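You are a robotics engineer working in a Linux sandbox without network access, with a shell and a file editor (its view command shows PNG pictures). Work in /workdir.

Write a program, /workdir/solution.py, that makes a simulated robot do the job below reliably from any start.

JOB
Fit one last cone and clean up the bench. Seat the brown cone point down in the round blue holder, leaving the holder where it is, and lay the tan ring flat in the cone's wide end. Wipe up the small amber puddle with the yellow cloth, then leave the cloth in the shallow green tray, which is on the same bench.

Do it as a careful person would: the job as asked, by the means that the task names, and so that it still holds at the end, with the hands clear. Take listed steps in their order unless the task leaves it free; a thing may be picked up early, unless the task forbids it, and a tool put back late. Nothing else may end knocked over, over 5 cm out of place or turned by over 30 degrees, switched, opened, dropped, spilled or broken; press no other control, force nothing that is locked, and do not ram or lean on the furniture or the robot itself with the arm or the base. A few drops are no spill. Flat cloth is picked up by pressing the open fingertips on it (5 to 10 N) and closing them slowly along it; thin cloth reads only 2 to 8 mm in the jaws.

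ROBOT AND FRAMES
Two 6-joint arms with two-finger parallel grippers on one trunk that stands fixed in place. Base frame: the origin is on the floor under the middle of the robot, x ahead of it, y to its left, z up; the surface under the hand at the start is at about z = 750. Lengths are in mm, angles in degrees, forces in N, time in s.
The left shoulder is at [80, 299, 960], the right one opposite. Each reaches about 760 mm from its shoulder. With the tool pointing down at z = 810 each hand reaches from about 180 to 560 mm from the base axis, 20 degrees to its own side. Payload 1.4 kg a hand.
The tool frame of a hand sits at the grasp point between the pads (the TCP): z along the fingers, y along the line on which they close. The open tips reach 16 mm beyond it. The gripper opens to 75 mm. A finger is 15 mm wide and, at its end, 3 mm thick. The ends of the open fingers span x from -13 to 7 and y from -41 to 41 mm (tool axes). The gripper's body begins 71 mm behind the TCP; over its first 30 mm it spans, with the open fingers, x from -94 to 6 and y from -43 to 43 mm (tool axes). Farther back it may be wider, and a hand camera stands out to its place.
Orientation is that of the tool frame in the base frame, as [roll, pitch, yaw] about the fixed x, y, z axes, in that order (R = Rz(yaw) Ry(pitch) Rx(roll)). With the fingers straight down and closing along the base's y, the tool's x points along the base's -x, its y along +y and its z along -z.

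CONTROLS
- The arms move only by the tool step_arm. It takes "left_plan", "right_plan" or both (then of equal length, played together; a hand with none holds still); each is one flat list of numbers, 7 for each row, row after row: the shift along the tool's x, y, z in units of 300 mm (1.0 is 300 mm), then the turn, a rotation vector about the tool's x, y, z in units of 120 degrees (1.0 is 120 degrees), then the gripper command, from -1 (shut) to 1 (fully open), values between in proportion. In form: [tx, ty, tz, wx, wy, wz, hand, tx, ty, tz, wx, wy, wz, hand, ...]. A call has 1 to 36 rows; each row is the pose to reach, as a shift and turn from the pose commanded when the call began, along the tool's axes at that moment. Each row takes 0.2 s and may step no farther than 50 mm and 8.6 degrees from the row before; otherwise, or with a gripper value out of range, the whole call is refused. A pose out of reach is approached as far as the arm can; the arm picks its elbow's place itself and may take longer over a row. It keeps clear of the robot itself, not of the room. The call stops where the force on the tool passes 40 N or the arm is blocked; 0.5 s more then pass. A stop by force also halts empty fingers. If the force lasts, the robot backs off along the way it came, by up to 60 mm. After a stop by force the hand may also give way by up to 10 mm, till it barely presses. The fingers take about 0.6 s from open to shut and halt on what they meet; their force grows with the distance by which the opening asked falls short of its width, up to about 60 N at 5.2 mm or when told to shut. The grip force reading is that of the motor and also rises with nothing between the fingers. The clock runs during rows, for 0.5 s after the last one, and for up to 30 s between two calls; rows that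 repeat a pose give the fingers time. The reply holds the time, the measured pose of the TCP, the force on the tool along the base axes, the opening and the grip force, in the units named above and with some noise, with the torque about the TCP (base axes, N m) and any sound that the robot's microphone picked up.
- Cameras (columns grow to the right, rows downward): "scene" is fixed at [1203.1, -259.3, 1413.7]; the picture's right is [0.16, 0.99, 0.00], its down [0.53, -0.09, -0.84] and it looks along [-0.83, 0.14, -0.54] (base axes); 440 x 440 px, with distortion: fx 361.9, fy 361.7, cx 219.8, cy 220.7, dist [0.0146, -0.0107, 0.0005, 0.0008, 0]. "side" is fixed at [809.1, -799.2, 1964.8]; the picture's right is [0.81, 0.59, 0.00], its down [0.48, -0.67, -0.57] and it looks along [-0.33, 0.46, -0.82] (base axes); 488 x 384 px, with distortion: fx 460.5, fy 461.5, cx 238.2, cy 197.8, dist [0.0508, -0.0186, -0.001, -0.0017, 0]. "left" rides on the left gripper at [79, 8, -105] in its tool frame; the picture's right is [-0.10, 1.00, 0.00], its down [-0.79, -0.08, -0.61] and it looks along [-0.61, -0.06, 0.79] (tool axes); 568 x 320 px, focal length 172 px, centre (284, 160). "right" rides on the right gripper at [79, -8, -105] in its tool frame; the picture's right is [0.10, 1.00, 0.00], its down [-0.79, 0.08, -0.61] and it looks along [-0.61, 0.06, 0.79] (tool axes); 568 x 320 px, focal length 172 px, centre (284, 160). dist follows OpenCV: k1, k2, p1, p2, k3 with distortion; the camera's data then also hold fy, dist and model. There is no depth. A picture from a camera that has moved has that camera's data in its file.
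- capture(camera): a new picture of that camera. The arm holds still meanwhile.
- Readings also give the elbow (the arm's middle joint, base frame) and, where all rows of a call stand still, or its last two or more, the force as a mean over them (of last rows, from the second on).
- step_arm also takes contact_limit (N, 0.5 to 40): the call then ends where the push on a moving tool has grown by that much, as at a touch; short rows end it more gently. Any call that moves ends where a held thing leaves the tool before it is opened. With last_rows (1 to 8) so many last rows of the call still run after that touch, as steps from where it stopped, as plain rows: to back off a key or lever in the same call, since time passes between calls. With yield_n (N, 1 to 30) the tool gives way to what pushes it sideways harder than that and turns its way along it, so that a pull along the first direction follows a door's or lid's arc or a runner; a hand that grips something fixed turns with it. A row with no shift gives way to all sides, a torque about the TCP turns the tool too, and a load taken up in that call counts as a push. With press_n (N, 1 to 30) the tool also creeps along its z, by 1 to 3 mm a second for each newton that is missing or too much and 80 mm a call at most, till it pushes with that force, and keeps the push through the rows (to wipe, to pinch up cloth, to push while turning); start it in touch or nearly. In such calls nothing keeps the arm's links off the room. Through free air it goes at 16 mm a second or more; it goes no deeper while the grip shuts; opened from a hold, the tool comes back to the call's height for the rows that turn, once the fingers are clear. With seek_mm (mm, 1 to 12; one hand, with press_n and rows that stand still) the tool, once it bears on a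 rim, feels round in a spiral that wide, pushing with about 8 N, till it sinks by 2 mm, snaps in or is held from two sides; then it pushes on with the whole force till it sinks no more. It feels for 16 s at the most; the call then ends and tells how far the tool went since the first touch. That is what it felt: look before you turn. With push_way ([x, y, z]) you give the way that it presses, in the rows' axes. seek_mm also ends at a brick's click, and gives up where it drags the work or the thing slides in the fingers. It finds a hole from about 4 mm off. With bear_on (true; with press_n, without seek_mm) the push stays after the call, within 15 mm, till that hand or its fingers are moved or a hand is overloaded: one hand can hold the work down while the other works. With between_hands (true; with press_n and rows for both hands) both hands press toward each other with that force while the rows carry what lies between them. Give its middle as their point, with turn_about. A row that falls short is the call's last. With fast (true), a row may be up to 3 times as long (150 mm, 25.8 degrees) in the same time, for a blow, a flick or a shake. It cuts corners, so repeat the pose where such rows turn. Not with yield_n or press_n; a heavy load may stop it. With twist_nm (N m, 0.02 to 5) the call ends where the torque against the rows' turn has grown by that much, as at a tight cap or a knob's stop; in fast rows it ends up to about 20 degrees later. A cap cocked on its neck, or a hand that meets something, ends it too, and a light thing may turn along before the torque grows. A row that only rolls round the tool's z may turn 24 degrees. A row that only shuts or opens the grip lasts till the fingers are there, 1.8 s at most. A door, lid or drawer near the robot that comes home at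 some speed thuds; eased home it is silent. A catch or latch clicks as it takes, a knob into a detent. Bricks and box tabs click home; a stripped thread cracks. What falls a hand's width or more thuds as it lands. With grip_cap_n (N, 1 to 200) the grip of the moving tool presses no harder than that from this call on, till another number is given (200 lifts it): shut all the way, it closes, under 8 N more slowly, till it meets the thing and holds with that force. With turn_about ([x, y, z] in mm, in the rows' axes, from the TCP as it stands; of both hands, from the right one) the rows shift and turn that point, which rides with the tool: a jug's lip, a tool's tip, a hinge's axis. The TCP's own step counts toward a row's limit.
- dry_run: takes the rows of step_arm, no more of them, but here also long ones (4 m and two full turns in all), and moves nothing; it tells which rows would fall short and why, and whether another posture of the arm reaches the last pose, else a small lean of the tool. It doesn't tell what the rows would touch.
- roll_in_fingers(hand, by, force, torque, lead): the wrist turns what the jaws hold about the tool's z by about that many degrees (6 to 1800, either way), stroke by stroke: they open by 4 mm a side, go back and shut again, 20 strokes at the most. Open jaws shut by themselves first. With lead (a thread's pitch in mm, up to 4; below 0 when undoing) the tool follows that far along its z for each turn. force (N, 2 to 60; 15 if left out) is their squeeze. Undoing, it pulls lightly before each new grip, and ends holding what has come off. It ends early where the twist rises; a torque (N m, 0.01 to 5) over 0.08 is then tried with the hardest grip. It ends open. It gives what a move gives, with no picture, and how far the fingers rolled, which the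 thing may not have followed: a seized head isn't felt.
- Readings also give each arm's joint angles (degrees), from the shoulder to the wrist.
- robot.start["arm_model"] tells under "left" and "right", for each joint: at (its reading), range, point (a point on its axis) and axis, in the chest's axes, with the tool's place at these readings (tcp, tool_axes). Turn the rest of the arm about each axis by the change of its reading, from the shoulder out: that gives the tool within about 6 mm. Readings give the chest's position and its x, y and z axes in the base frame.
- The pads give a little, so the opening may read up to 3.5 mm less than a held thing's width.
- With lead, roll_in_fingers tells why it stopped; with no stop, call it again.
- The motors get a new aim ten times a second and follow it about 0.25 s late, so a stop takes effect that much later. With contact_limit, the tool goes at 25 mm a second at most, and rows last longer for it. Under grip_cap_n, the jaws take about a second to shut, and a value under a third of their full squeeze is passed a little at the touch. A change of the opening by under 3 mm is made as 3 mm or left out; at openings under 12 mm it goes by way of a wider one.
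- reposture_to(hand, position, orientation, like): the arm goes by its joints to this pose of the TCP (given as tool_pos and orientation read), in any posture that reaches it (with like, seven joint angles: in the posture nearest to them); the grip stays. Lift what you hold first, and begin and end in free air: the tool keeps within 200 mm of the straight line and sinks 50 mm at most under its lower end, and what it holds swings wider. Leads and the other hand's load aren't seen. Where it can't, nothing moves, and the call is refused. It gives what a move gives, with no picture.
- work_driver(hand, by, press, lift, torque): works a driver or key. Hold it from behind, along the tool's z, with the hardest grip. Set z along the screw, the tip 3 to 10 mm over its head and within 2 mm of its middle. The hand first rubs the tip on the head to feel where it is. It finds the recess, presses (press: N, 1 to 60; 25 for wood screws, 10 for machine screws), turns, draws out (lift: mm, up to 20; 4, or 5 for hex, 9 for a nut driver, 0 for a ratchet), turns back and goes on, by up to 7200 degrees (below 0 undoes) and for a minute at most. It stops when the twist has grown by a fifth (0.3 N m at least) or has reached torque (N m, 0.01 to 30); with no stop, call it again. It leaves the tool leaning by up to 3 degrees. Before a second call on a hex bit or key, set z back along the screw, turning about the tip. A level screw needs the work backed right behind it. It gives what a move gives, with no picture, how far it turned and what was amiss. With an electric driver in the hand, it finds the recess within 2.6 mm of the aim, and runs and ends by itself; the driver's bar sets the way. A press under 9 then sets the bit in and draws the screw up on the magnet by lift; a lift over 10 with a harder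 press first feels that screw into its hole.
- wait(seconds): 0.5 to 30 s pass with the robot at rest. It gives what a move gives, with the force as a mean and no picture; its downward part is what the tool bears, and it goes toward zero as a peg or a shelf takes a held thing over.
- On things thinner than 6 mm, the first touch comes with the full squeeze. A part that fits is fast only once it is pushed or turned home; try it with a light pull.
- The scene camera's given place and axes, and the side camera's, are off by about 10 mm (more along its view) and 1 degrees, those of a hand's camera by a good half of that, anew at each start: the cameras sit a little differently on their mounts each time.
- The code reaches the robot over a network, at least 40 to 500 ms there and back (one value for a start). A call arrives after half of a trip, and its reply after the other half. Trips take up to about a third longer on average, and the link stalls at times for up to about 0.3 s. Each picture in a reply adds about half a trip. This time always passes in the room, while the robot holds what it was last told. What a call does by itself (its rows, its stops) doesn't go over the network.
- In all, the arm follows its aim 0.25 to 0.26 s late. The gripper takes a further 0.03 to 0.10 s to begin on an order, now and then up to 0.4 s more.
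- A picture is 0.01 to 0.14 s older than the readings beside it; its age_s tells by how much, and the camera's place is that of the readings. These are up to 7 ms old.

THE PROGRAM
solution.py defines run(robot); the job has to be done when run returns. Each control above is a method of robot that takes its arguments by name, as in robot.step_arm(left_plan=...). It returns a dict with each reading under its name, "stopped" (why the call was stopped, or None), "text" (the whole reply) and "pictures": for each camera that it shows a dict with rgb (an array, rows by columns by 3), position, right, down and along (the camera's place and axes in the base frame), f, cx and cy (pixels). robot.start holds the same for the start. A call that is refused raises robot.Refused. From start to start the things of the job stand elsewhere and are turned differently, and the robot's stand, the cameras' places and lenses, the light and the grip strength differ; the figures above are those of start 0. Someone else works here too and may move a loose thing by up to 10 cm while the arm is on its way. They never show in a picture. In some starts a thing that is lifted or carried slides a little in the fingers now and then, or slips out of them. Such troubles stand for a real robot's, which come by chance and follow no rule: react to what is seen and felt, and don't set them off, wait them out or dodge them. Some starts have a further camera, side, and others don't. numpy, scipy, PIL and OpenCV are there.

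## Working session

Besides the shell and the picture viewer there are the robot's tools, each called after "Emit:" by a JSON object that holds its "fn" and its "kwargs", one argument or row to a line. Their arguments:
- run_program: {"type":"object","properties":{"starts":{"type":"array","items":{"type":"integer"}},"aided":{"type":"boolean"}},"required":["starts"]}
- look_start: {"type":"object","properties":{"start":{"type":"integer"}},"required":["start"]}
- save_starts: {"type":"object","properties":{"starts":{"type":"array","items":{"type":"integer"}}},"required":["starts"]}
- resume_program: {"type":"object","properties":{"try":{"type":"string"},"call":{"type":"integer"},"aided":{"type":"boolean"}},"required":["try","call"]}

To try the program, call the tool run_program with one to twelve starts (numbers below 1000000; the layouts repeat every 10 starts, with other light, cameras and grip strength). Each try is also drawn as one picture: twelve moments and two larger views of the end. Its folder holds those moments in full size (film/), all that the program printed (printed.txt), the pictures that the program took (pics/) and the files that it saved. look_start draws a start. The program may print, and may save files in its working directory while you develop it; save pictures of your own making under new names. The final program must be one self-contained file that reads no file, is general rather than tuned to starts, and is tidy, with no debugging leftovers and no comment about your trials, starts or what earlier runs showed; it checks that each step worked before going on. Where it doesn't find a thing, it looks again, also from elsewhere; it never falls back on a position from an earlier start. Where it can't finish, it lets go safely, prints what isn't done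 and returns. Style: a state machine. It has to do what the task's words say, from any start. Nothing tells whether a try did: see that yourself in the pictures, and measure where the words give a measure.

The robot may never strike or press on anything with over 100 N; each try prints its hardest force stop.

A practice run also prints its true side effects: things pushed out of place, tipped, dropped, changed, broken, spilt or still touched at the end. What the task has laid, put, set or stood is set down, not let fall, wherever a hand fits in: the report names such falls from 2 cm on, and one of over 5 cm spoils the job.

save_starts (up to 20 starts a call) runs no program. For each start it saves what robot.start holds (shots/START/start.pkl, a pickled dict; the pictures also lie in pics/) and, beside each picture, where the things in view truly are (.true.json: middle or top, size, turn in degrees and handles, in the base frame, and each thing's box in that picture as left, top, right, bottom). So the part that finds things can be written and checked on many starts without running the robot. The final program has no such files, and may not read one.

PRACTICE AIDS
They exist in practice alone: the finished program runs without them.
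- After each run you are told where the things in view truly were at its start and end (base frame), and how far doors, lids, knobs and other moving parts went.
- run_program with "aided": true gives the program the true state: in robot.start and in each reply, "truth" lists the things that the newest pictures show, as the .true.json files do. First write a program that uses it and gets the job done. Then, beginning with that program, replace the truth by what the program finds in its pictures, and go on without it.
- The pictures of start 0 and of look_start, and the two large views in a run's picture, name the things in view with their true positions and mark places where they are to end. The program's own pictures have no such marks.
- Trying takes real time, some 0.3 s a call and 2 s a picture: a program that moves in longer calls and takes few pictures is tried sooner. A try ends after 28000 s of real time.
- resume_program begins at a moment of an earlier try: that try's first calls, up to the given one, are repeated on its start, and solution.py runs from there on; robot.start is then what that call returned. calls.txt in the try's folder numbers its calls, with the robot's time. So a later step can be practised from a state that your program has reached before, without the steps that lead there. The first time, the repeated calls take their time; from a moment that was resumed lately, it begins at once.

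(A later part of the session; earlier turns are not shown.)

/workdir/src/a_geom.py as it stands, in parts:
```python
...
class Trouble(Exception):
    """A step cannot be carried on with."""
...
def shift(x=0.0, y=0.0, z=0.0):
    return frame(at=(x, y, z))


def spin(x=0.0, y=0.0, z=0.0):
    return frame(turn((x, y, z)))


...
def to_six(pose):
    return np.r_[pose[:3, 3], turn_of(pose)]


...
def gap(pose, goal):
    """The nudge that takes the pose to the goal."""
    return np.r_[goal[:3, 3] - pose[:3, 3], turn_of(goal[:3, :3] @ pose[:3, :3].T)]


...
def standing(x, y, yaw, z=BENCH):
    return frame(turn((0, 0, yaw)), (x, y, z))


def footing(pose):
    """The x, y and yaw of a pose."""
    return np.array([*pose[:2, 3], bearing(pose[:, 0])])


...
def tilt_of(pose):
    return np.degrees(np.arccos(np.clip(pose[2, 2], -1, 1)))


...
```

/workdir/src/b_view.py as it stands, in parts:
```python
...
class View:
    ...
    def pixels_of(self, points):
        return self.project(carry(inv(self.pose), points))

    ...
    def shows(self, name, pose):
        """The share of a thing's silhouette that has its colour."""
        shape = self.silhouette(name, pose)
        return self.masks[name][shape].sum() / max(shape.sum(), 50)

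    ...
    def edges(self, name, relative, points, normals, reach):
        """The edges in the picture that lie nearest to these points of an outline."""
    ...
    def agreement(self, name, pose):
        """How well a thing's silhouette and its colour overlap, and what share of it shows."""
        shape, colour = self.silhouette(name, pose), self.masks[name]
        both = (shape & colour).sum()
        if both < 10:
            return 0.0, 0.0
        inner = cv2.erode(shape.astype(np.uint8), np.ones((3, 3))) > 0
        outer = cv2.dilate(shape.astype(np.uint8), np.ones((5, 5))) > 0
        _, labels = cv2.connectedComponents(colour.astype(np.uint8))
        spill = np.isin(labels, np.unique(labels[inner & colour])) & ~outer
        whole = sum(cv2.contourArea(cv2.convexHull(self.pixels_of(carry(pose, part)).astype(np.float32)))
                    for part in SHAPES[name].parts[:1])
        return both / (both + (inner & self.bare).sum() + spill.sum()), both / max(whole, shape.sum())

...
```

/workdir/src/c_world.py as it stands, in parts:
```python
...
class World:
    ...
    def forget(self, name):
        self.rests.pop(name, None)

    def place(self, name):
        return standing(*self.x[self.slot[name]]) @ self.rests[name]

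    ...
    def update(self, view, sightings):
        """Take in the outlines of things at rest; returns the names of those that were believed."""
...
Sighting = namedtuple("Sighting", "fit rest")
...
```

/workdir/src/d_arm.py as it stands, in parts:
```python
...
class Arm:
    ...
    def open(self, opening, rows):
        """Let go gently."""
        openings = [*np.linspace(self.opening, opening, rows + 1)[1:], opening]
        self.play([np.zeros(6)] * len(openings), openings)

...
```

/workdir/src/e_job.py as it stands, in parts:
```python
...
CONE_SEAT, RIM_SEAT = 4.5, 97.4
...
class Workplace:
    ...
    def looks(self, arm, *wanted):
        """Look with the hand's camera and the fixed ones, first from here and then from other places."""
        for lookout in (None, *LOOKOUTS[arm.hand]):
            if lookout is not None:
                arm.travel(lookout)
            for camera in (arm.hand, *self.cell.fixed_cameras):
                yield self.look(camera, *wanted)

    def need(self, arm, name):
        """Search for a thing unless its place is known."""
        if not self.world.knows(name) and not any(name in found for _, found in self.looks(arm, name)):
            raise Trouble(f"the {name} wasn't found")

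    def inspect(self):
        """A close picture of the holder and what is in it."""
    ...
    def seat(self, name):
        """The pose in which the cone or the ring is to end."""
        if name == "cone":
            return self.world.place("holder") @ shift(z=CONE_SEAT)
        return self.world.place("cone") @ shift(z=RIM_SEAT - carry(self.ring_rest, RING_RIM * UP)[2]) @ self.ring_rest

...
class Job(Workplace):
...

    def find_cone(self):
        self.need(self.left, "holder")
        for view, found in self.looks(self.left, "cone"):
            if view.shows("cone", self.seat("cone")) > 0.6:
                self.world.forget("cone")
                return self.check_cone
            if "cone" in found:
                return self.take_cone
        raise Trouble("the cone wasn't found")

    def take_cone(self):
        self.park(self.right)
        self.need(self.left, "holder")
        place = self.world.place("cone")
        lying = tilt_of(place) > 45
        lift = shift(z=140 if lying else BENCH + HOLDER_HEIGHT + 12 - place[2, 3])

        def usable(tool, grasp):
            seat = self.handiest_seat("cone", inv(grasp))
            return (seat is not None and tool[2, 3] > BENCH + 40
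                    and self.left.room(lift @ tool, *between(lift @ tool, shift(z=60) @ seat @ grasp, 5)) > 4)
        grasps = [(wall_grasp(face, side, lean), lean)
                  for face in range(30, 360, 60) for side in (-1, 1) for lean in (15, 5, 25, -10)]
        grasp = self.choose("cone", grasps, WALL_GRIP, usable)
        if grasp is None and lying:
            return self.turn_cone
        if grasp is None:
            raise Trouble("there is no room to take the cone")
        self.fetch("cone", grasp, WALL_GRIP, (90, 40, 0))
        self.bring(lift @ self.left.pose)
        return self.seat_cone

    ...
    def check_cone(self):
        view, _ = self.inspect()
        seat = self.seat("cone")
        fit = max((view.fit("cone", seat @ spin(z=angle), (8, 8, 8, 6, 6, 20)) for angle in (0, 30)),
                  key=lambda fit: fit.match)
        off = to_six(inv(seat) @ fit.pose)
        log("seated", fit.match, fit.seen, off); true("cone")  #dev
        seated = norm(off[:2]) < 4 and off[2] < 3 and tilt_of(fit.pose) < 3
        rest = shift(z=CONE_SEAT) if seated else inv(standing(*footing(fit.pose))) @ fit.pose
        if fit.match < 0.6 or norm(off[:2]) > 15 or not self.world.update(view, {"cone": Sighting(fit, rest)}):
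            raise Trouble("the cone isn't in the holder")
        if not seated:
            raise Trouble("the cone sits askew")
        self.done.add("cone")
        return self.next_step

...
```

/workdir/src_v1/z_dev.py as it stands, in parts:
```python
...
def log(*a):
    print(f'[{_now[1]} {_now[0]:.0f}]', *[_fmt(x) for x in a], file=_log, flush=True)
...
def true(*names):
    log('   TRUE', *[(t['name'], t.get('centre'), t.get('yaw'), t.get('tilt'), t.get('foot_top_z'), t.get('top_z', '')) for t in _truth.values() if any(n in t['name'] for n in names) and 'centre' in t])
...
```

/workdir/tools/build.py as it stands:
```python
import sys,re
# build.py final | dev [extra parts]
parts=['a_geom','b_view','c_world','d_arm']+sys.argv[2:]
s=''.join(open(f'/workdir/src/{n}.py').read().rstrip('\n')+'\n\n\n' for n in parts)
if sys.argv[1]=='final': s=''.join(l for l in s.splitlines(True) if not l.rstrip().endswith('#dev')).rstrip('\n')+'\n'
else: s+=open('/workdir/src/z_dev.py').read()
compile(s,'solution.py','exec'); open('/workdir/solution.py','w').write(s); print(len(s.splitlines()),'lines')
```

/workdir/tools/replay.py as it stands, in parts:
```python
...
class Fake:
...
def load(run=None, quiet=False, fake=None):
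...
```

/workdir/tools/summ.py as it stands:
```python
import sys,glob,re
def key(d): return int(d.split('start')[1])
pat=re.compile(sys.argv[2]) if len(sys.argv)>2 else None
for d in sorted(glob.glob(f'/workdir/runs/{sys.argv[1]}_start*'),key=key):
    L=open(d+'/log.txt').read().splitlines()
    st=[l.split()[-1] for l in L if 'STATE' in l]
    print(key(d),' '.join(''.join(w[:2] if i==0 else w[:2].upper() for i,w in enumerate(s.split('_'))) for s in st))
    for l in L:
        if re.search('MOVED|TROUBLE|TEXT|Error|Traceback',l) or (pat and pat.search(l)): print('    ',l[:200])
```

```bash
cd /workdir && python3 tools/summ.py 016 'seated|laid|drop|socket doubt|held|cloth now|amber left|in tray|confirm' | cut -c1-220; grep -n -A12 'STATE check_ring' runs/016_start103/log.txt | cut -c1-260; ls runs/016_start103/pics | head -50; cat tools/lib.py; cat tools/replay.py
```

```text
103 be neST taCO seCO chCO neST taRI laRI chRI re neST fiCO re neST fiCO re neST fiCO re neST fiCO re neST fiCO re neST fiCO re neST fiCO re neST fiCO re neST taCL drCL taCL neST wi chWI neST stCL chCL co neST wi
     [12 21] held cone 0 0.95 0.75 [-0.8 0.6 -1.1 -1.0 -0.6 0.2]
     [14 25] held cone 0 0.94 0.76 [-0.1 -1.3 -0.4 0.4 0.2 -0.2]
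     [14 25] socket doubt [5.9 5.6 2.4]
     [20 35] seated 0.98 0.88 [0.6 -0.1 -0.7 0.1 -0.1 0.4]
     [31 52] held ring 0.91 0.86 [-1.3 0.1 -0.4 0.0 -2.0 0.0]
     [33 58] held ring 0.88 0.75 [0.1 1.4 -0.2 0.3 -2.1 0.3]
     [33 58] drop 9.22
     [40 68] TROUBLE the cone is no longer as it was
     [55 78] TROUBLE the cone wasn't found
     [70 89] TROUBLE the cone wasn't found
     [85 100] TROUBLE the cone wasn't found
     [100 112] TROUBLE the cone wasn't found
     [115 123] TROUBLE the cone wasn't found
     [130 134] TROUBLE the cone wasn't found
     [145 145] TROUBLE the cone wasn't found
     [160 156] TROUBLE the cone wasn't found
     [168 170] cloth now [-1.0 -2.4]
     [170 172] cloth now [-0.9 -1.2]
     [187 206] cloth now [-1.1 0.0]
     [189 209] cloth now [-2.5 1.6]
     [202 238] amber left (0 0 0)
     [212 258] in tray 11048 -33.26
     [212 258] STATE confirm
110 be neST taCO seCO seSO seCO chCO neST taRI laRI chRI re neST fiCO re neST fiCO taCO tuCO re neST taCO tuCO re neST taCO tuCO re neST taCO tuCO re neST taCO tuCO re neST taCO tuCO re neST taCO tuCO re neST taCL drCL t
     [11 20] held cone 0 0.96 0.76 [-0.6 -1.9 -1.1 0.0 -0.3 -0.4]
     [13 23] held cone 0 0.96 0.78 [-0.6 -0.1 0.1 0.1 -0.2 0.1]
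     [13 23] socket doubt [6.6 5.5 3.4]
     [16 26] held cone 0 0.96 0.77 [0.9 0.4 -0.4 0.3 0.2 0.1]
     [18 29] held cone 0 0.97 0.77 [-1.1 -1.0 0.1 0.2 -0.2 0.2]
     [18 29] socket doubt [6.6 5.4 2.5]
     [25 40] seated 0.99 0.89 [-0.2 0.3 -0.2 -0.0 0.2 0.2]
     [39 61] held ring 0.91 0.75 [-1.5 -0.1 -0.7 -0.1 -1.5 -0.0]
     [41 65] held ring 0.96 0.76 [-0.5 0.1 -0.2 -0.1 -1.8 0.1]
     [41 65] drop 9.22
     [48 76] TROUBLE the cone is no longer as it was
     [63 86] TROUBLE the cone wasn't found
     [64 86] TROUBLE there is no room to turn the cone
     [64 86] TROUBLE there is no room to turn the cone
     [64 86] TROUBLE there is no room to turn the cone
     [64 86] TROUBLE there is no room to turn the cone
     [64 86] TROUBLE there is no room to turn the cone
     [64 86] TROUBLE there is no room to turn the cone
     [64 86] TROUBLE there is no room to turn the cone
     [72 104] cloth now [0.2 -1.3]
     [74 106] cloth now [0.0 -0.2]
     [87 135] MOVED? cone [-290.2 274.8 -143.0] 0.67 0.52
     [91 140] cloth now [1.0 -1.0]
     [93 143] cloth now [-1.2 1.1]
     [106 177] amber left (None 0 None)
     [116 197] in tray 10736 -55.59
     [116 197] STATE confirm
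63:[38 66] STATE check_ring
64-[39 68] move left [397.5 291.8 917.6] off [-0.0 -2.3 1.2 -0.7 -0.6 -0.2] F [-3.8 0.9 -0.5] w 74.9 el 104.5
65-[40 68] survey left holder:0.96/0.51[398.8 291.7 91.8]
66-[40 68] TROUBLE the cone is no longer as it was
67-[40 68]    TRUE (brown cone (402 290 804) -88 1 (753 855) ) (tan ring (401 290 846) -28 1 (837 854) ) (yellow wiping cloth (558 50 751) None None None 752) (cone holder (402 290 776) -88 0 (750 802) )
68-[40 68] STATE recover
69-[40 68] STATE next_step
70-[40 68] STATE find_cone
71-[41 68] survey left holder:0.97/0.51[398.8 291.6 91.8]
72-[42 68] survey scene holder:0.97/0.56[399.2 291.0 91.8] tray:0.99/0.99[372.9 -302.2 29.0]
73-[43 68] survey side holder:0.96/0.61[399.6 290.7 91.8] tray:0.95/0.99[373.0 -302.4 29.0]
74-[44 71] move left [300.0 250.0 980.0] off [1.3 -0.2 2.3 -0.2 -0.3 -0.1] F [2.9 0.3 1.1] w 74.9 el 110.2
75-[45 71] survey left holder:0.93/0.58[399.5 290.6 91.8]
000_left.json
000_left.png
000_right.json
000_right.png
000_scene.json
000_scene.png
000_side.json
000_side.png
004_left.json
004_left.png
006_left.json
006_left.png
010_left.json
010_left.png
015_left.json
015_left.png
018_left.json
018_left.png
025_left.json
025_left.png
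028_left.json
028_left.png
030_left.json
030_left.png
034_left.json
034_left.png
039_left.json
039_left.png
042_left.json
042_left.png
051_left.json
051_left.png
052_left.json
052_left.png
053_scene.json
053_scene.png
054_side.json
054_side.png
056_left.json
056_left.png
057_scene.json
057_scene.png
058_side.json
058_side.png
060_left.json
060_left.png
061_scene.json
061_scene.png
062_side.json
062_side.png
import pickle,glob,sys,time
exec(''.join(open(f'/workdir/src/{n}.py').read() for n in ('a_geom','b_view','c_world')))
log=lambda *a:None
np.set_printoptions(precision=2, suppress=True, linewidth=200)
NAMES={'cone':'brown cone','holder':'cone holder','ring':'tan ring','tray':'green packing tray'}
def mkview(W,r,cam):
    v=View(cam,r['pictures'][cam])
    if cam in HANDS: v.joints=np.array(r[cam+'_joint angles'])[W.chains[cam].used]; v.opening=r[cam+'_gripper_width']
    v.pose=W.camera(v); return v
def draw(view,obs,scale=2):
    im=cv2.resize((255*np.clip(view.rgb*.7,0,1)**.7).astype(np.uint8)[...,::-1],None,fx=scale,fy=scale,interpolation=cv2.INTER_CUBIC)
    for uv,col in obs:
        for q in uv: cv2.circle(im,tuple(np.round(((q+.5)*scale-.5)*8).astype(int).tolist()),7,col,-1,cv2.LINE_AA,3)
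    return im
def calls(run):
    C=pickle.load(open(f'/workdir/runs/{run}/calls.pkl','rb'))
    for n,kw,r in C:
        for p in (r.get('pictures') or {}).values(): p['rgb']=cv2.imdecode(p['rgb'],1)
    return C
def merged(run):
    last={}; out=[]
    for n,kw,r in calls(run): last={**last,'pictures':{},**r}; out.append((n,kw,last))
    return out
def views(pattern):
    out=[]
    for f in sorted(glob.glob(f'/workdir/runs/{pattern}/views.pkl')): out+=pickle.load(open(f,'rb'))
    return out
def asview(d):
    p=dict(d['picture']); p['rgb']=cv2.imdecode(p['rgb'],1); v=View(d['camera'],p); v.pose=d['pose']; v.opening=d['opening']; return v
"""Replay a recorded try against the (possibly changed) sources; commands are ignored, replies are as recorded."""
import pickle, sys, cv2, numpy as np
class Done(Exception): pass
class Fake:
    class Refused(Exception): pass
    def __init__(s, run, upto=10**9):
        s.C = pickle.load(open(f'/workdir/runs/{run}/calls.pkl','rb')); s.k = 0; s.upto = upto
        for n,kw,r in s.C:
            for p in (r.get('pictures') or {}).values(): p['rgb'] = cv2.imdecode(p['rgb'],1)
        s.start = s.C[0][2]
    def __getattr__(s, name):
        def f(**kw):
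            s.k += 1
            if s.k >= len(s.C) or s.k > s.upto: raise Done('end')
            n, kw0, r = s.C[s.k]
            if n != name or kw.get('camera') != kw0.get('camera'): raise Done(f'diverged at {s.k}: {name} {kw.get("camera")} vs {n} {kw0.get("camera")}')
            return r
        return f
def load(run=None, quiet=False, fake=None):
    if run: src = open(f'/workdir/runs/{run}/solution.py').read().split('import pickle, traceback')[0]
    else: src = ''.join(open(f'/workdir/src/{n}.py').read()+'\n\n' for n in ('a_geom','b_view','c_world','d_arm','e_job'))
    G = {}
    exec(compile(src,'sol','exec'), G)
    dev = open('/workdir/src/z_dev.py').read(); a = dev.index('def _fmt'); b = dev.index('def log')
    exec(dev[a:b], G)
    G['log'] = (lambda *a: None) if quiet else (lambda *a: print(f'[{fake.k if fake else ""}]', *[G['_fmt'](x) for x in a]))
    G['true'] = lambda *a: None
    np.set_printoptions(precision=2, suppress=True, linewidth=220)
    return G
```

```bash
cd /workdir && mkdir -p view && cat > /tmp/t1.py <<'EOF'
import sys; sys.path.insert(0,'/workdir/tools')
from replay import *
import os; os.chdir('/tmp')
for run,k in (('016_start103',40),('016_start110',48)):
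    F=Fake(run,k); G=load(None,True,F)
    job=G['Job'](F); st=job.begin
    while st.__name__!='check_ring': st=st()
    cone=job.world.place('cone')
    view,found=job.inspect()
    fit=view.fit('cone',cone,G['AT_REST'],(5,3,2,2))
    print(run,found,fit.match,fit.seen,len(fit.edges.points),view.agreement('cone',cone),view.shows('cone',cone),view.shows('laid ring',job.seat('ring')))
    im=cv2.resize((255*np.clip(view.rgb*.7,0,1)**.7).astype(np.uint8)[...,::-1],None,fx=3,fy=3,interpolation=cv2.INTER_CUBIC)
    m=cv2.resize(view.masks['cone'].astype(np.uint8),None,fx=3,fy=3,interpolation=cv2.INTER_NEAREST)
    im2=im.copy(); im2[m>0]=(0,0,255)
    c=view.pixels_of(cone[None,:3,3]+(0,0,80))[0]*3
    x,y=int(c[0]),int(c[1])
    cv2.imwrite(f'/workdir/view/{run}.png',np.hstack([im[max(0,y-250):y+300,x-250:x+250],im2[max(0,y-250):y+300,x-250:x+250]]))
EOF
python3 /tmp/t1.py
```

```text
016_start103 {'holder'} 0.960367399648999 0.1824074074074074 65 (np.float64(0.9887076537013801), np.float64(0.18346915017462165)) 0.18346915017462165 0.9204384724186704
016_start110 {'holder'} 0.9759737078739231 0.24767225325884543 80 (np.float64(0.9953227315247896), np.float64(0.24848201774871556)) 0.24848201774871556 0.8930330752990852
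```

View /workdir/view/016_start103.png

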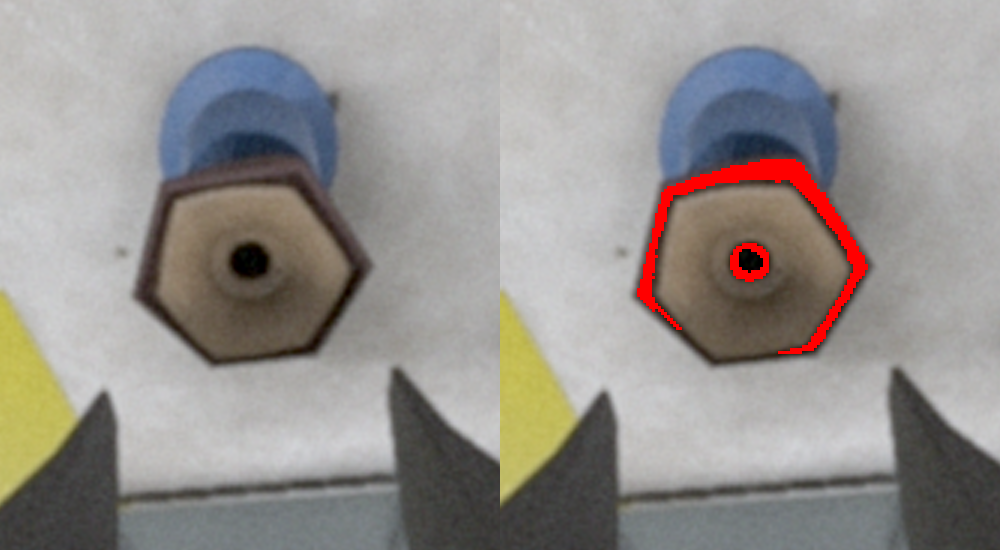

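```bash
cd /workdir && python3 - <<'EOF'
import re
def sub(path,a,b,n=1):
    s=open(path).read(); assert s.count(a)>=1,(path,a); open(path,'w').write(s.replace(a,b) if n==0 else s.replace(a,b,n))
sub('src/b_view.py','''        """How well a thing's silhouette and its colour overlap, and what share of it shows."""''',
'''        """How well a thing's silhouette and its colour overlap, and what share of it shows beside the ring."""''')
sub('src/b_view.py','''        return both / (both + (inner & self.bare).sum() + spill.sum()), both / max(whole, shape.sum())''',
'''        whole = max(whole, shape.sum()) - (shape & self.masks["ring"] & ~colour).sum()
        return both / (both + (inner & self.bare).sum() + spill.sum()), both / whole''')
sub('src/e_job.py','''    def find_cone(self):
        self.need(self.left, "holder")
        for view, found in self.looks(self.left, "cone"):
            if view.shows("cone", self.seat("cone")) > 0.6:
''','''    def cone_in_holder(self, view):
        """The cone's fit if a picture shows it in the holder, else None."""
        seat = self.seat("cone")
        fit = max((view.fit("cone", seat @ spin(z=angle), (8, 8, 8, 6, 6, 20)) for angle in (0, 30)),
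                  key=lambda fit: fit.match)
        log("in holder", fit.match, fit.seen, to_six(inv(seat) @ fit.pose))  #dev
        return fit if fit.match > 0.6 and fit.seen > 0.4 and norm(gap(seat, fit.pose)[:2]) < 15 else None

    def find_cone(self):
        self.need(self.left, "holder")
        for view, found in self.looks(self.left, "cone"):
            if self.cone_in_holder(view):
''')
sub('src/e_job.py','''        view, _ = self.inspect()
        seat = self.seat("cone")
        fit = max((view.fit("cone", seat @ spin(z=angle), (8, 8, 8, 6, 6, 20)) for angle in (0, 30)),
                  key=lambda fit: fit.match)
        off = to_six(inv(seat) @ fit.pose)
        log("seated", fit.match, fit.seen, off); true("cone")  #dev
        seated = norm(off[:2]) < 4 and off[2] < 3 and tilt_of(fit.pose) < 3
        rest = shift(z=CONE_SEAT) if seated else inv(standing(*footing(fit.pose))) @ fit.pose
        if fit.match < 0.6 or norm(off[:2]) > 15 or not self.world.update(view, {"cone": Sighting(fit, rest)}):
            raise Trouble("the cone isn't in the holder")
''','''        view, _ = self.inspect()
        fit = self.cone_in_holder(view)
        if fit is None:
            raise Trouble("the cone isn't in the holder")
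        off = to_six(inv(self.seat("cone")) @ fit.pose)
        log("seated", fit.match, fit.seen, off); true("cone")  #dev
        seated = norm(off[:2]) < 4 and off[2] < 3 and tilt_of(fit.pose) < 3
        rest = shift(z=CONE_SEAT) if seated else inv(standing(*footing(fit.pose))) @ fit.pose
        if not self.world.update(view, {"cone": Sighting(fit, rest)}):
            raise Trouble("the cone couldn't be measured in the holder")
''')
sub('src/e_job.py','''        if grasp is None:
            raise Trouble("there is no room to take the cone")''','''        if grasp is None:
            self.world.forget("cone")
            raise Trouble("there is no room to take the cone")''')
sub('src/e_job.py','''        if grasp is None:
            raise Trouble("there is no room to turn the cone")''','''        if grasp is None:
            self.world.forget("cone")
            raise Trouble("there is no room to turn the cone")''')
sub('src/e_job.py','''        if grasp is None:
            raise Trouble("there is no room to take the ring")''','''        if grasp is None:
            self.world.forget("ring")
            raise Trouble("there is no room to take the ring")''')
EOF
python3 /tmp/t1.py; python3 tools/build.py dev e_job
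```

```text
016_start103 {'holder', 'cone'} 0.9608231596844653 0.5751824817518248 65 (np.float64(0.9962073324905183), np.float64(0.5768667642752562)) 0.18346915017462165 0.9294532627865961
016_start110 {'holder', 'cone'} 0.9759775812315163 0.6436781609195402 80 (np.float64(0.9971883786316776), np.float64(0.6495726495726496)) 0.24854006073347348 0.8924050632911392
1664 lines
```

Emit:
{"fn": "run_program", "kwargs": {
  "starts": [120,121,122,123,124,125,126,127,128,129],
  "aided": true
}}

```text
start 120: the program ran to its end; ended at 209 s after 104 calls; force stops 0; side effects: none; picture: runs/017_start120/film.png
truly, at the start (base frame, mm): brown cone middle [334.0, 251.0, 799.0], turned -32.0 degrees; blue cone holder top [450.0, 290.0, 755.0], turned -90.0 degrees; tan ring middle [324.0, 383.0, 758.0], turned 141.0 degrees; yellow wiping cloth middle [608.0, 50.0, 751.0], its own corners [[503.0, 148.0, 751.0], [507.0, -49.0, 751.0], [706.0, -45.0, 751.0], [701.0, 152.0, 752.0]], 100% lying open; green packing tray middle [404.0, -357.0, 775.0], turned 60.0 degrees; cone holder middle [450.0, 290.0, 776.0], turned -90.0 degrees; glue bottle middle [570.0, 450.0, 804.0], turned -80.0 degrees
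truly, at the end (base frame, mm): brown cone middle [450.0, 290.0, 804.0], turned -30.0 degrees; blue cone holder top [450.0, 290.0, 755.0], turned -90.0 degrees; tan ring middle [450.0, 289.0, 845.0], turned 90.0 degrees; yellow wiping cloth middle [392.0, -349.0, 765.0], its own corners [[442.0, -311.0, 765.0], [384.0, -326.0, 755.0], [413.0, -438.0, 755.0], [437.0, -378.0, 755.0]], 29% lying open; green packing tray middle [404.0, -357.0, 775.0], turned 60.0 degrees; cone holder middle [450.0, 290.0, 776.0], turned -90.0 degrees; glue bottle middle [570.0, 450.0, 804.0], turned -80.0 degrees
truly, parts that move: bench scale tare button slides from 0 (shut) to 2 (open) mm: -0 at the start, -0 to -0 on the way, -0 at the end
The job is done.

start 121: the program ran to its end; ended at 208 s after 114 calls; force stops 0; side effects: none; picture: runs/017_start121/film.png
truly, at the start (base frame, mm): brown cone middle [351.0, 191.0, 799.0], turned 154.0 degrees; blue cone holder top [500.0, 240.0, 755.0], turned -90.0 degrees; tan ring middle [448.0, 342.0, 758.0], turned -174.0 degrees; yellow wiping cloth middle [658.0, 0.0, 751.0], its own corners [[553.0, 98.0, 751.0], [557.0, -99.0, 751.0], [756.0, -95.0, 751.0], [751.0, 102.0, 752.0]], 100% lying open; green packing tray middle [413.0, -237.0, 775.0], turned 0.0 degrees; cone holder middle [500.0, 240.0, 776.0], turned -90.0 degrees; glue bottle middle [620.0, 400.0, 804.0], turned -80.0 degrees
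truly, at the end (base frame, mm): brown cone middle [500.0, 240.0, 804.0], turned 150.0 degrees; blue cone holder top [500.0, 240.0, 755.0], turned -90.0 degrees; tan ring middle [500.0, 240.0, 845.0], turned -150.0 degrees; yellow wiping cloth middle [415.0, -280.0, 763.0], its own corners [[428.0, -190.0, 756.0], [321.0, -317.0, 756.0], [416.0, -279.0, 756.0], [489.0, -240.0, 756.0]], 41% lying open; green packing tray middle [413.0, -237.0, 775.0], turned 0.0 degrees; cone holder middle [500.0, 240.0, 776.0], turned -90.0 degrees; glue bottle middle [620.0, 400.0, 804.0], turned -80.0 degrees
truly, parts that move: bench scale tare button slides from 0 (shut) to 2 (open) mm: -0 at the start, -0 to -0 on the way, -0 at the end
The job is done.

start 122: the program ran to its end; ended at 166 s after 100 calls; force stops 0; side effects: none; picture: runs/017_start122/film.png
truly, at the start (base frame, mm): brown cone middle [354.0, 215.0, 799.0], turned 0.0 degrees; blue cone holder top [450.0, 290.0, 755.0], turned -90.0 degrees; tan ring middle [354.0, 403.0, 758.0], turned 1.0 degrees; yellow wiping cloth middle [608.0, 50.0, 751.0], its own corners [[503.0, 148.0, 751.0], [507.0, -49.0, 751.0], [706.0, -45.0, 751.0], [701.0, 152.0, 752.0]], 100% lying open; green packing tray middle [406.0, -289.0, 775.0], turned 99.0 degrees; cone holder middle [450.0, 290.0, 776.0], turned -90.0 degrees; glue bottle middle [570.0, 450.0, 804.0], turned -80.0 degrees
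truly, at the end (base frame, mm): brown cone middle [450.0, 290.0, 804.0], turned 30.0 degrees; blue cone holder top [450.0, 290.0, 755.0], turned -90.0 degrees; tan ring middle [450.0, 289.0, 846.0], turned -30.0 degrees; yellow wiping cloth middle [380.0, -279.0, 764.0], its own corners [[393.0, -226.0, 755.0], [370.0, -331.0, 759.0], [427.0, -264.0, 755.0], [475.0, -266.0, 756.0]], 31% lying open; green packing tray middle [406.0, -289.0, 775.0], turned 99.0 degrees; cone holder middle [450.0, 290.0, 776.0], turned -90.0 degrees; glue bottle middle [570.0, 450.0, 804.0], turned -80.0 degrees
truly, parts that move: bench scale tare button slides from 0 (shut) to 2 (open) mm: -0 at the start, -0 to -0 on the way, -0 at the end
The job is done.

start 123: the program ran to its end; ended at 193 s after 96 calls; force stops 0; side effects: none; picture: runs/017_start123/film.png
truly, at the start (base frame, mm): brown cone middle [260.0, 190.0, 799.0], turned -90.0 degrees; blue cone holder top [400.0, 290.0, 755.0], turned -90.0 degrees; tan ring middle [300.0, 379.0, 758.0], turned 39.0 degrees; yellow wiping cloth middle [558.0, 50.0, 751.0], its own corners [[453.0, 148.0, 751.0], [457.0, -49.0, 751.0], [656.0, -45.0, 751.0], [651.0, 152.0, 752.0]], 100% lying open; green packing tray middle [372.0, -301.0, 775.0], turned 29.0 degrees; cone holder middle [400.0, 290.0, 776.0], turned -90.0 degrees; glue bottle middle [520.0, 450.0, 804.0], turned -80.0 degrees; bench scale tare button middle [614.0, -205.0, 769.0], slid to -0.0 (shut 0.0, open 2.0); glue bottle cap middle [660.0, 455.0, 845.0], turned -100.0 degrees
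truly, at the end (base frame, mm): brown cone middle [401.0, 289.0, 804.0], turned -30.0 degrees; blue cone holder top [401.0, 289.0, 755.0], turned -90.0 degrees; tan ring middle [400.0, 289.0, 845.0], turned -30.0 degrees; yellow wiping cloth middle [371.0, -299.0, 770.0], its own corners [[372.0, -313.0, 756.0], [327.0, -353.0, 757.0], [434.0, -316.0, 757.0], [458.0, -319.0, 755.0]], 26% lying open; green packing tray middle [372.0, -301.0, 775.0], turned 29.0 degrees; cone holder middle [401.0, 289.0, 776.0], turned -90.0 degrees; glue bottle middle [520.0, 450.0, 804.0], turned -80.0 degrees; bench scale tare button middle [614.0, -205.0, 769.0], slid to -0.0 (shut 0.0, open 2.0); glue bottle cap middle [660.0, 455.0, 845.0], turned -100.0 degrees
truly, parts that move: bench scale tare button slides from 0 (shut) to 2 (open) mm: -0 at the start, -0 to -0 on the way, -0 at the end
The job is done.

start 124: the program ran to its end; ended at 243 s after 144 calls; force stops 0; side effects: none; picture: runs/017_start124/film.png
truly, at the start (base frame, mm): brown cone middle [329.0, 122.0, 799.0], turned 6.0 degrees; blue cone holder top [450.0, 190.0, 755.0], turned -90.0 degrees; tan ring middle [335.0, 227.0, 758.0], turned -113.0 degrees; yellow wiping cloth middle [608.0, -50.0, 751.0], its own corners [[503.0, 48.0, 751.0], [507.0, -149.0, 751.0], [706.0, -145.0, 751.0], [701.0, 52.0, 752.0]], 100% lying open; green packing tray middle [385.0, -405.0, 775.0], turned 84.0 degrees; cone holder middle [450.0, 190.0, 776.0], turned -90.0 degrees; glue bottle middle [570.0, 350.0, 804.0], turned -80.0 degrees
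truly, at the end (base frame, mm): brown cone middle [451.0, 191.0, 804.0], turned 31.0 degrees; blue cone holder top [451.0, 191.0, 755.0], turned -89.0 degrees; tan ring middle [335.0, 227.0, 758.0], turned -113.0 degrees; yellow wiping cloth middle [356.0, -396.0, 766.0], its own corners [[437.0, -398.0, 770.0], [389.0, -313.0, 755.0], [285.0, -422.0, 757.0], [405.0, -477.0, 755.0]], 35% lying open; green packing tray middle [385.0, -405.0, 775.0], turned 84.0 degrees; cone holder middle [451.0, 191.0, 776.0], turned -89.0 degrees; glue bottle middle [570.0, 350.0, 804.0], turned -80.0 degrees
truly, parts that move: bench scale tare button slides from 0 (shut) to 2 (open) mm: -0 at the start, -0 to -0 on the way, -0 at the end
take_ring: the left hand didn't get to [317. 224. 801.]
take_ring: the left hand didn't get to [318. 224. 801.]
take_ring: the left hand didn't get to [318. 225. 801.]
take_ring: the left hand didn't get to [318. 224. 801.]
take_ring: the left hand didn't get to [318. 224. 801.]
take_ring: the left hand didn't get to [318. 225. 801.]
take_ring: the left hand didn't get to [318. 224. 801.]
take_ring: the left hand didn't get to [318. 224. 801.]
Not done: the ring is not lying in the cone

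start 125: the program ran to its end; ended at 198 s after 100 calls; force stops 0; side effects: none; picture: runs/017_start125/film.png
truly, at the start (base frame, mm): brown cone middle [379.0, 177.0, 799.0], turned -106.0 degrees; blue cone holder top [500.0, 190.0, 755.0], turned -90.0 degrees; tan ring middle [430.0, 336.0, 758.0], turned -58.0 degrees; yellow wiping cloth middle [658.0, -50.0, 751.0], its own corners [[553.0, 48.0, 751.0], [557.0, -149.0, 751.0], [756.0, -145.0, 751.0], [751.0, 52.0, 752.0]], 100% lying open; green packing tray middle [468.0, -343.0, 775.0], turned 11.0 degrees; cone holder middle [500.0, 190.0, 776.0], turned -90.0 degrees
truly, at the end (base frame, mm): brown cone middle [500.0, 189.0, 804.0], turned -90.0 degrees; blue cone holder top [500.0, 189.0, 755.0], turned -90.0 degrees; tan ring middle [500.0, 189.0, 846.0], turned -90.0 degrees; yellow wiping cloth middle [454.0, -354.0, 767.0], its own corners [[490.0, -388.0, 755.0], [422.0, -361.0, 795.0], [519.0, -309.0, 757.0], [473.0, -416.0, 755.0]], 32% lying open; green packing tray middle [468.0, -343.0, 775.0], turned 11.0 degrees; cone holder middle [500.0, 189.0, 776.0], turned -90.0 degrees; glue bottle middle [620.0, 350.0, 804.0], turned -80.0 degrees
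truly, parts that move: bench scale tare button slides from 0 (shut) to 2 (open) mm: -0 at the start, -0 to -0 on the way, -0 at the end
The job is done.

start 126: the program ran to its end; ended at 189 s after 96 calls; force stops 0; side effects: none; picture: runs/017_start126/film.png
truly, at the start (base frame, mm): brown cone middle [334.0, 109.0, 799.0], turned -73.0 degrees; blue cone holder top [450.0, 190.0, 755.0], turned -90.0 degrees; tan ring middle [392.0, 303.0, 758.0], turned 39.0 degrees; yellow wiping cloth middle [608.0, -50.0, 751.0], its own corners [[503.0, 48.0, 751.0], [507.0, -149.0, 751.0], [706.0, -145.0, 751.0], [701.0, 52.0, 752.0]], 100% lying open; green packing tray middle [383.0, -397.0, 775.0], turned 6.0 degrees; cone holder middle [450.0, 190.0, 776.0], turned -90.0 degrees; glue bottle middle [570.0, 350.0, 804.0], turned -80.0 degrees
truly, at the end (base frame, mm): brown cone middle [450.0, 190.0, 804.0], turned -90.0 degrees; blue cone holder top [450.0, 190.0, 755.0], turned -90.0 degrees; tan ring middle [450.0, 190.0, 845.0], turned -30.0 degrees; yellow wiping cloth middle [390.0, -360.0, 766.0], its own corners [[441.0, -424.0, 755.0], [363.0, -364.0, 755.0], [336.0, -390.0, 755.0], [440.0, -419.0, 758.0]], 26% lying open; green packing tray middle [383.0, -397.0, 775.0], turned 6.0 degrees; cone holder middle [450.0, 190.0, 776.0], turned -90.0 degrees; glue bottle middle [570.0, 350.0, 804.0], turned -80.0 degrees
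truly, parts that move: bench scale tare button slides from 0 (shut) to 2 (open) mm: -0 at the start, -0 to -0 on the way, -0 at the end
The job is done.

start 127: the program ran to its end; ended at 219 s after 106 calls; force stops 0; side effects: none; picture: runs/017_start127/film.png
truly, at the start (base frame, mm): brown cone middle [331.0, 116.0, 799.0], turned -161.0 degrees; blue cone holder top [450.0, 190.0, 755.0], turned -90.0 degrees; tan ring middle [355.0, 244.0, 758.0], turned 157.0 degrees; yellow wiping cloth middle [608.0, -50.0, 751.0], its own corners [[503.0, 48.0, 751.0], [507.0, -149.0, 751.0], [706.0, -145.0, 751.0], [701.0, 52.0, 752.0]], 100% lying open; green packing tray middle [389.0, -353.0, 775.0], turned 36.0 degrees; cone holder middle [450.0, 190.0, 776.0], turned -90.0 degrees; glue bottle middle [570.0, 350.0, 804.0], turned -80.0 degrees; glue bottle cap middle [710.0, 355.0, 845.0], turned -100.0 degrees; bench scale tare button middle [664.0, -305.0, 769.0], slid to -0.0 (shut 0.0, open 2.0)
truly, at the end (base frame, mm): brown cone middle [451.0, 190.0, 804.0], turned -149.0 degrees; blue cone holder top [451.0, 190.0, 755.0], turned -89.0 degrees; tan ring middle [451.0, 190.0, 845.0], turned 151.0 degrees; yellow wiping cloth middle [368.0, -318.0, 765.0], its own corners [[444.0, -338.0, 755.0], [393.0, -257.0, 755.0], [275.0, -339.0, 757.0], [435.0, -375.0, 755.0]], 38% lying open; green packing tray middle [389.0, -353.0, 775.0], turned 36.0 degrees; cone holder middle [451.0, 190.0, 776.0], turned -89.0 degrees; glue bottle middle [570.0, 350.0, 804.0], turned -80.0 degrees
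truly, parts that move: bench scale tare button slides from 0 (shut) to 2 (open) mm: -0 at the start, -0 to -0 on the way, -0 at the end
The job is done.

start 128: the program ran to its end; ended at 232 s after 130 calls; force stops 0; side effects: none; picture: runs/017_start128/film.png
truly, at the start (base frame, mm): brown cone middle [360.0, 190.0, 799.0], turned -90.0 degrees; blue cone holder top [500.0, 290.0, 755.0], turned -90.0 degrees; tan ring middle [413.0, 417.0, 758.0], turned 49.0 degrees; yellow wiping cloth middle [658.0, 50.0, 751.0], its own corners [[553.0, 148.0, 751.0], [557.0, -49.0, 751.0], [756.0, -45.0, 751.0], [751.0, 152.0, 752.0]], 100% lying open; green packing tray middle [433.0, -268.0, 775.0], turned 120.0 degrees; cone holder middle [500.0, 290.0, 776.0], turned -90.0 degrees; glue bottle middle [620.0, 450.0, 804.0], turned -80.0 degrees
truly, at the end (base frame, mm): brown cone middle [500.0, 290.0, 804.0], turned -90.0 degrees; blue cone holder top [500.0, 290.0, 755.0], turned -90.0 degrees; tan ring middle [501.0, 290.0, 845.0], turned 30.0 degrees; yellow wiping cloth middle [389.0, -278.0, 766.0], its own corners [[376.0, -202.0, 756.0], [411.0, -304.0, 755.0], [476.0, -287.0, 755.0], [391.0, -215.0, 756.0]], 29% lying open; green packing tray middle [433.0, -268.0, 775.0], turned 120.0 degrees; cone holder middle [500.0, 290.0, 776.0], turned -90.0 degrees; glue bottle middle [620.0, 450.0, 804.0], turned -80.0 degrees
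truly, parts that move: bench scale tare button slides from 0 (shut) to 2 (open) mm: -0 at the start, -0 to -0 on the way, -0 at the end
The job is done.

start 129: the program ran to its end; ended at 175 s after 99 calls; force stops 0; side effects: none; picture: runs/017_start129/film.png
truly, at the start (base frame, mm): brown cone middle [340.0, 226.0, 799.0], turned -119.0 degrees; blue cone holder top [450.0, 290.0, 755.0], turned -90.0 degrees; tan ring middle [328.0, 368.0, 758.0], turned 137.0 degrees; yellow wiping cloth middle [608.0, 50.0, 751.0], its own corners [[503.0, 148.0, 751.0], [507.0, -49.0, 751.0], [706.0, -45.0, 751.0], [701.0, 152.0, 752.0]], 100% lying open; green packing tray middle [445.0, -311.0, 775.0], turned -151.0 degrees; cone holder middle [450.0, 290.0, 776.0], turned -90.0 degrees; glue bottle middle [570.0, 450.0, 804.0], turned -80.0 degrees
truly, at the end (base frame, mm): brown cone middle [450.0, 290.0, 804.0], turned -90.0 degrees; blue cone holder top [450.0, 290.0, 755.0], turned -90.0 degrees; tan ring middle [450.0, 290.0, 845.0], turned 90.0 degrees; yellow wiping cloth middle [442.0, -296.0, 765.0], its own corners [[477.0, -324.0, 761.0], [374.0, -339.0, 756.0], [464.0, -357.0, 759.0], [528.0, -298.0, 764.0]], 30% lying open; green packing tray middle [445.0, -311.0, 775.0], turned -151.0 degrees; cone holder middle [450.0, 290.0, 776.0], turned -90.0 degrees; glue bottle middle [570.0, 450.0, 804.0], turned -80.0 degrees
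truly, parts that move: bench scale tare button slides from 0 (shut) to 2 (open) mm: -0 at the start, -0 to -0 on the way, -0 at the end
The job is done.
```

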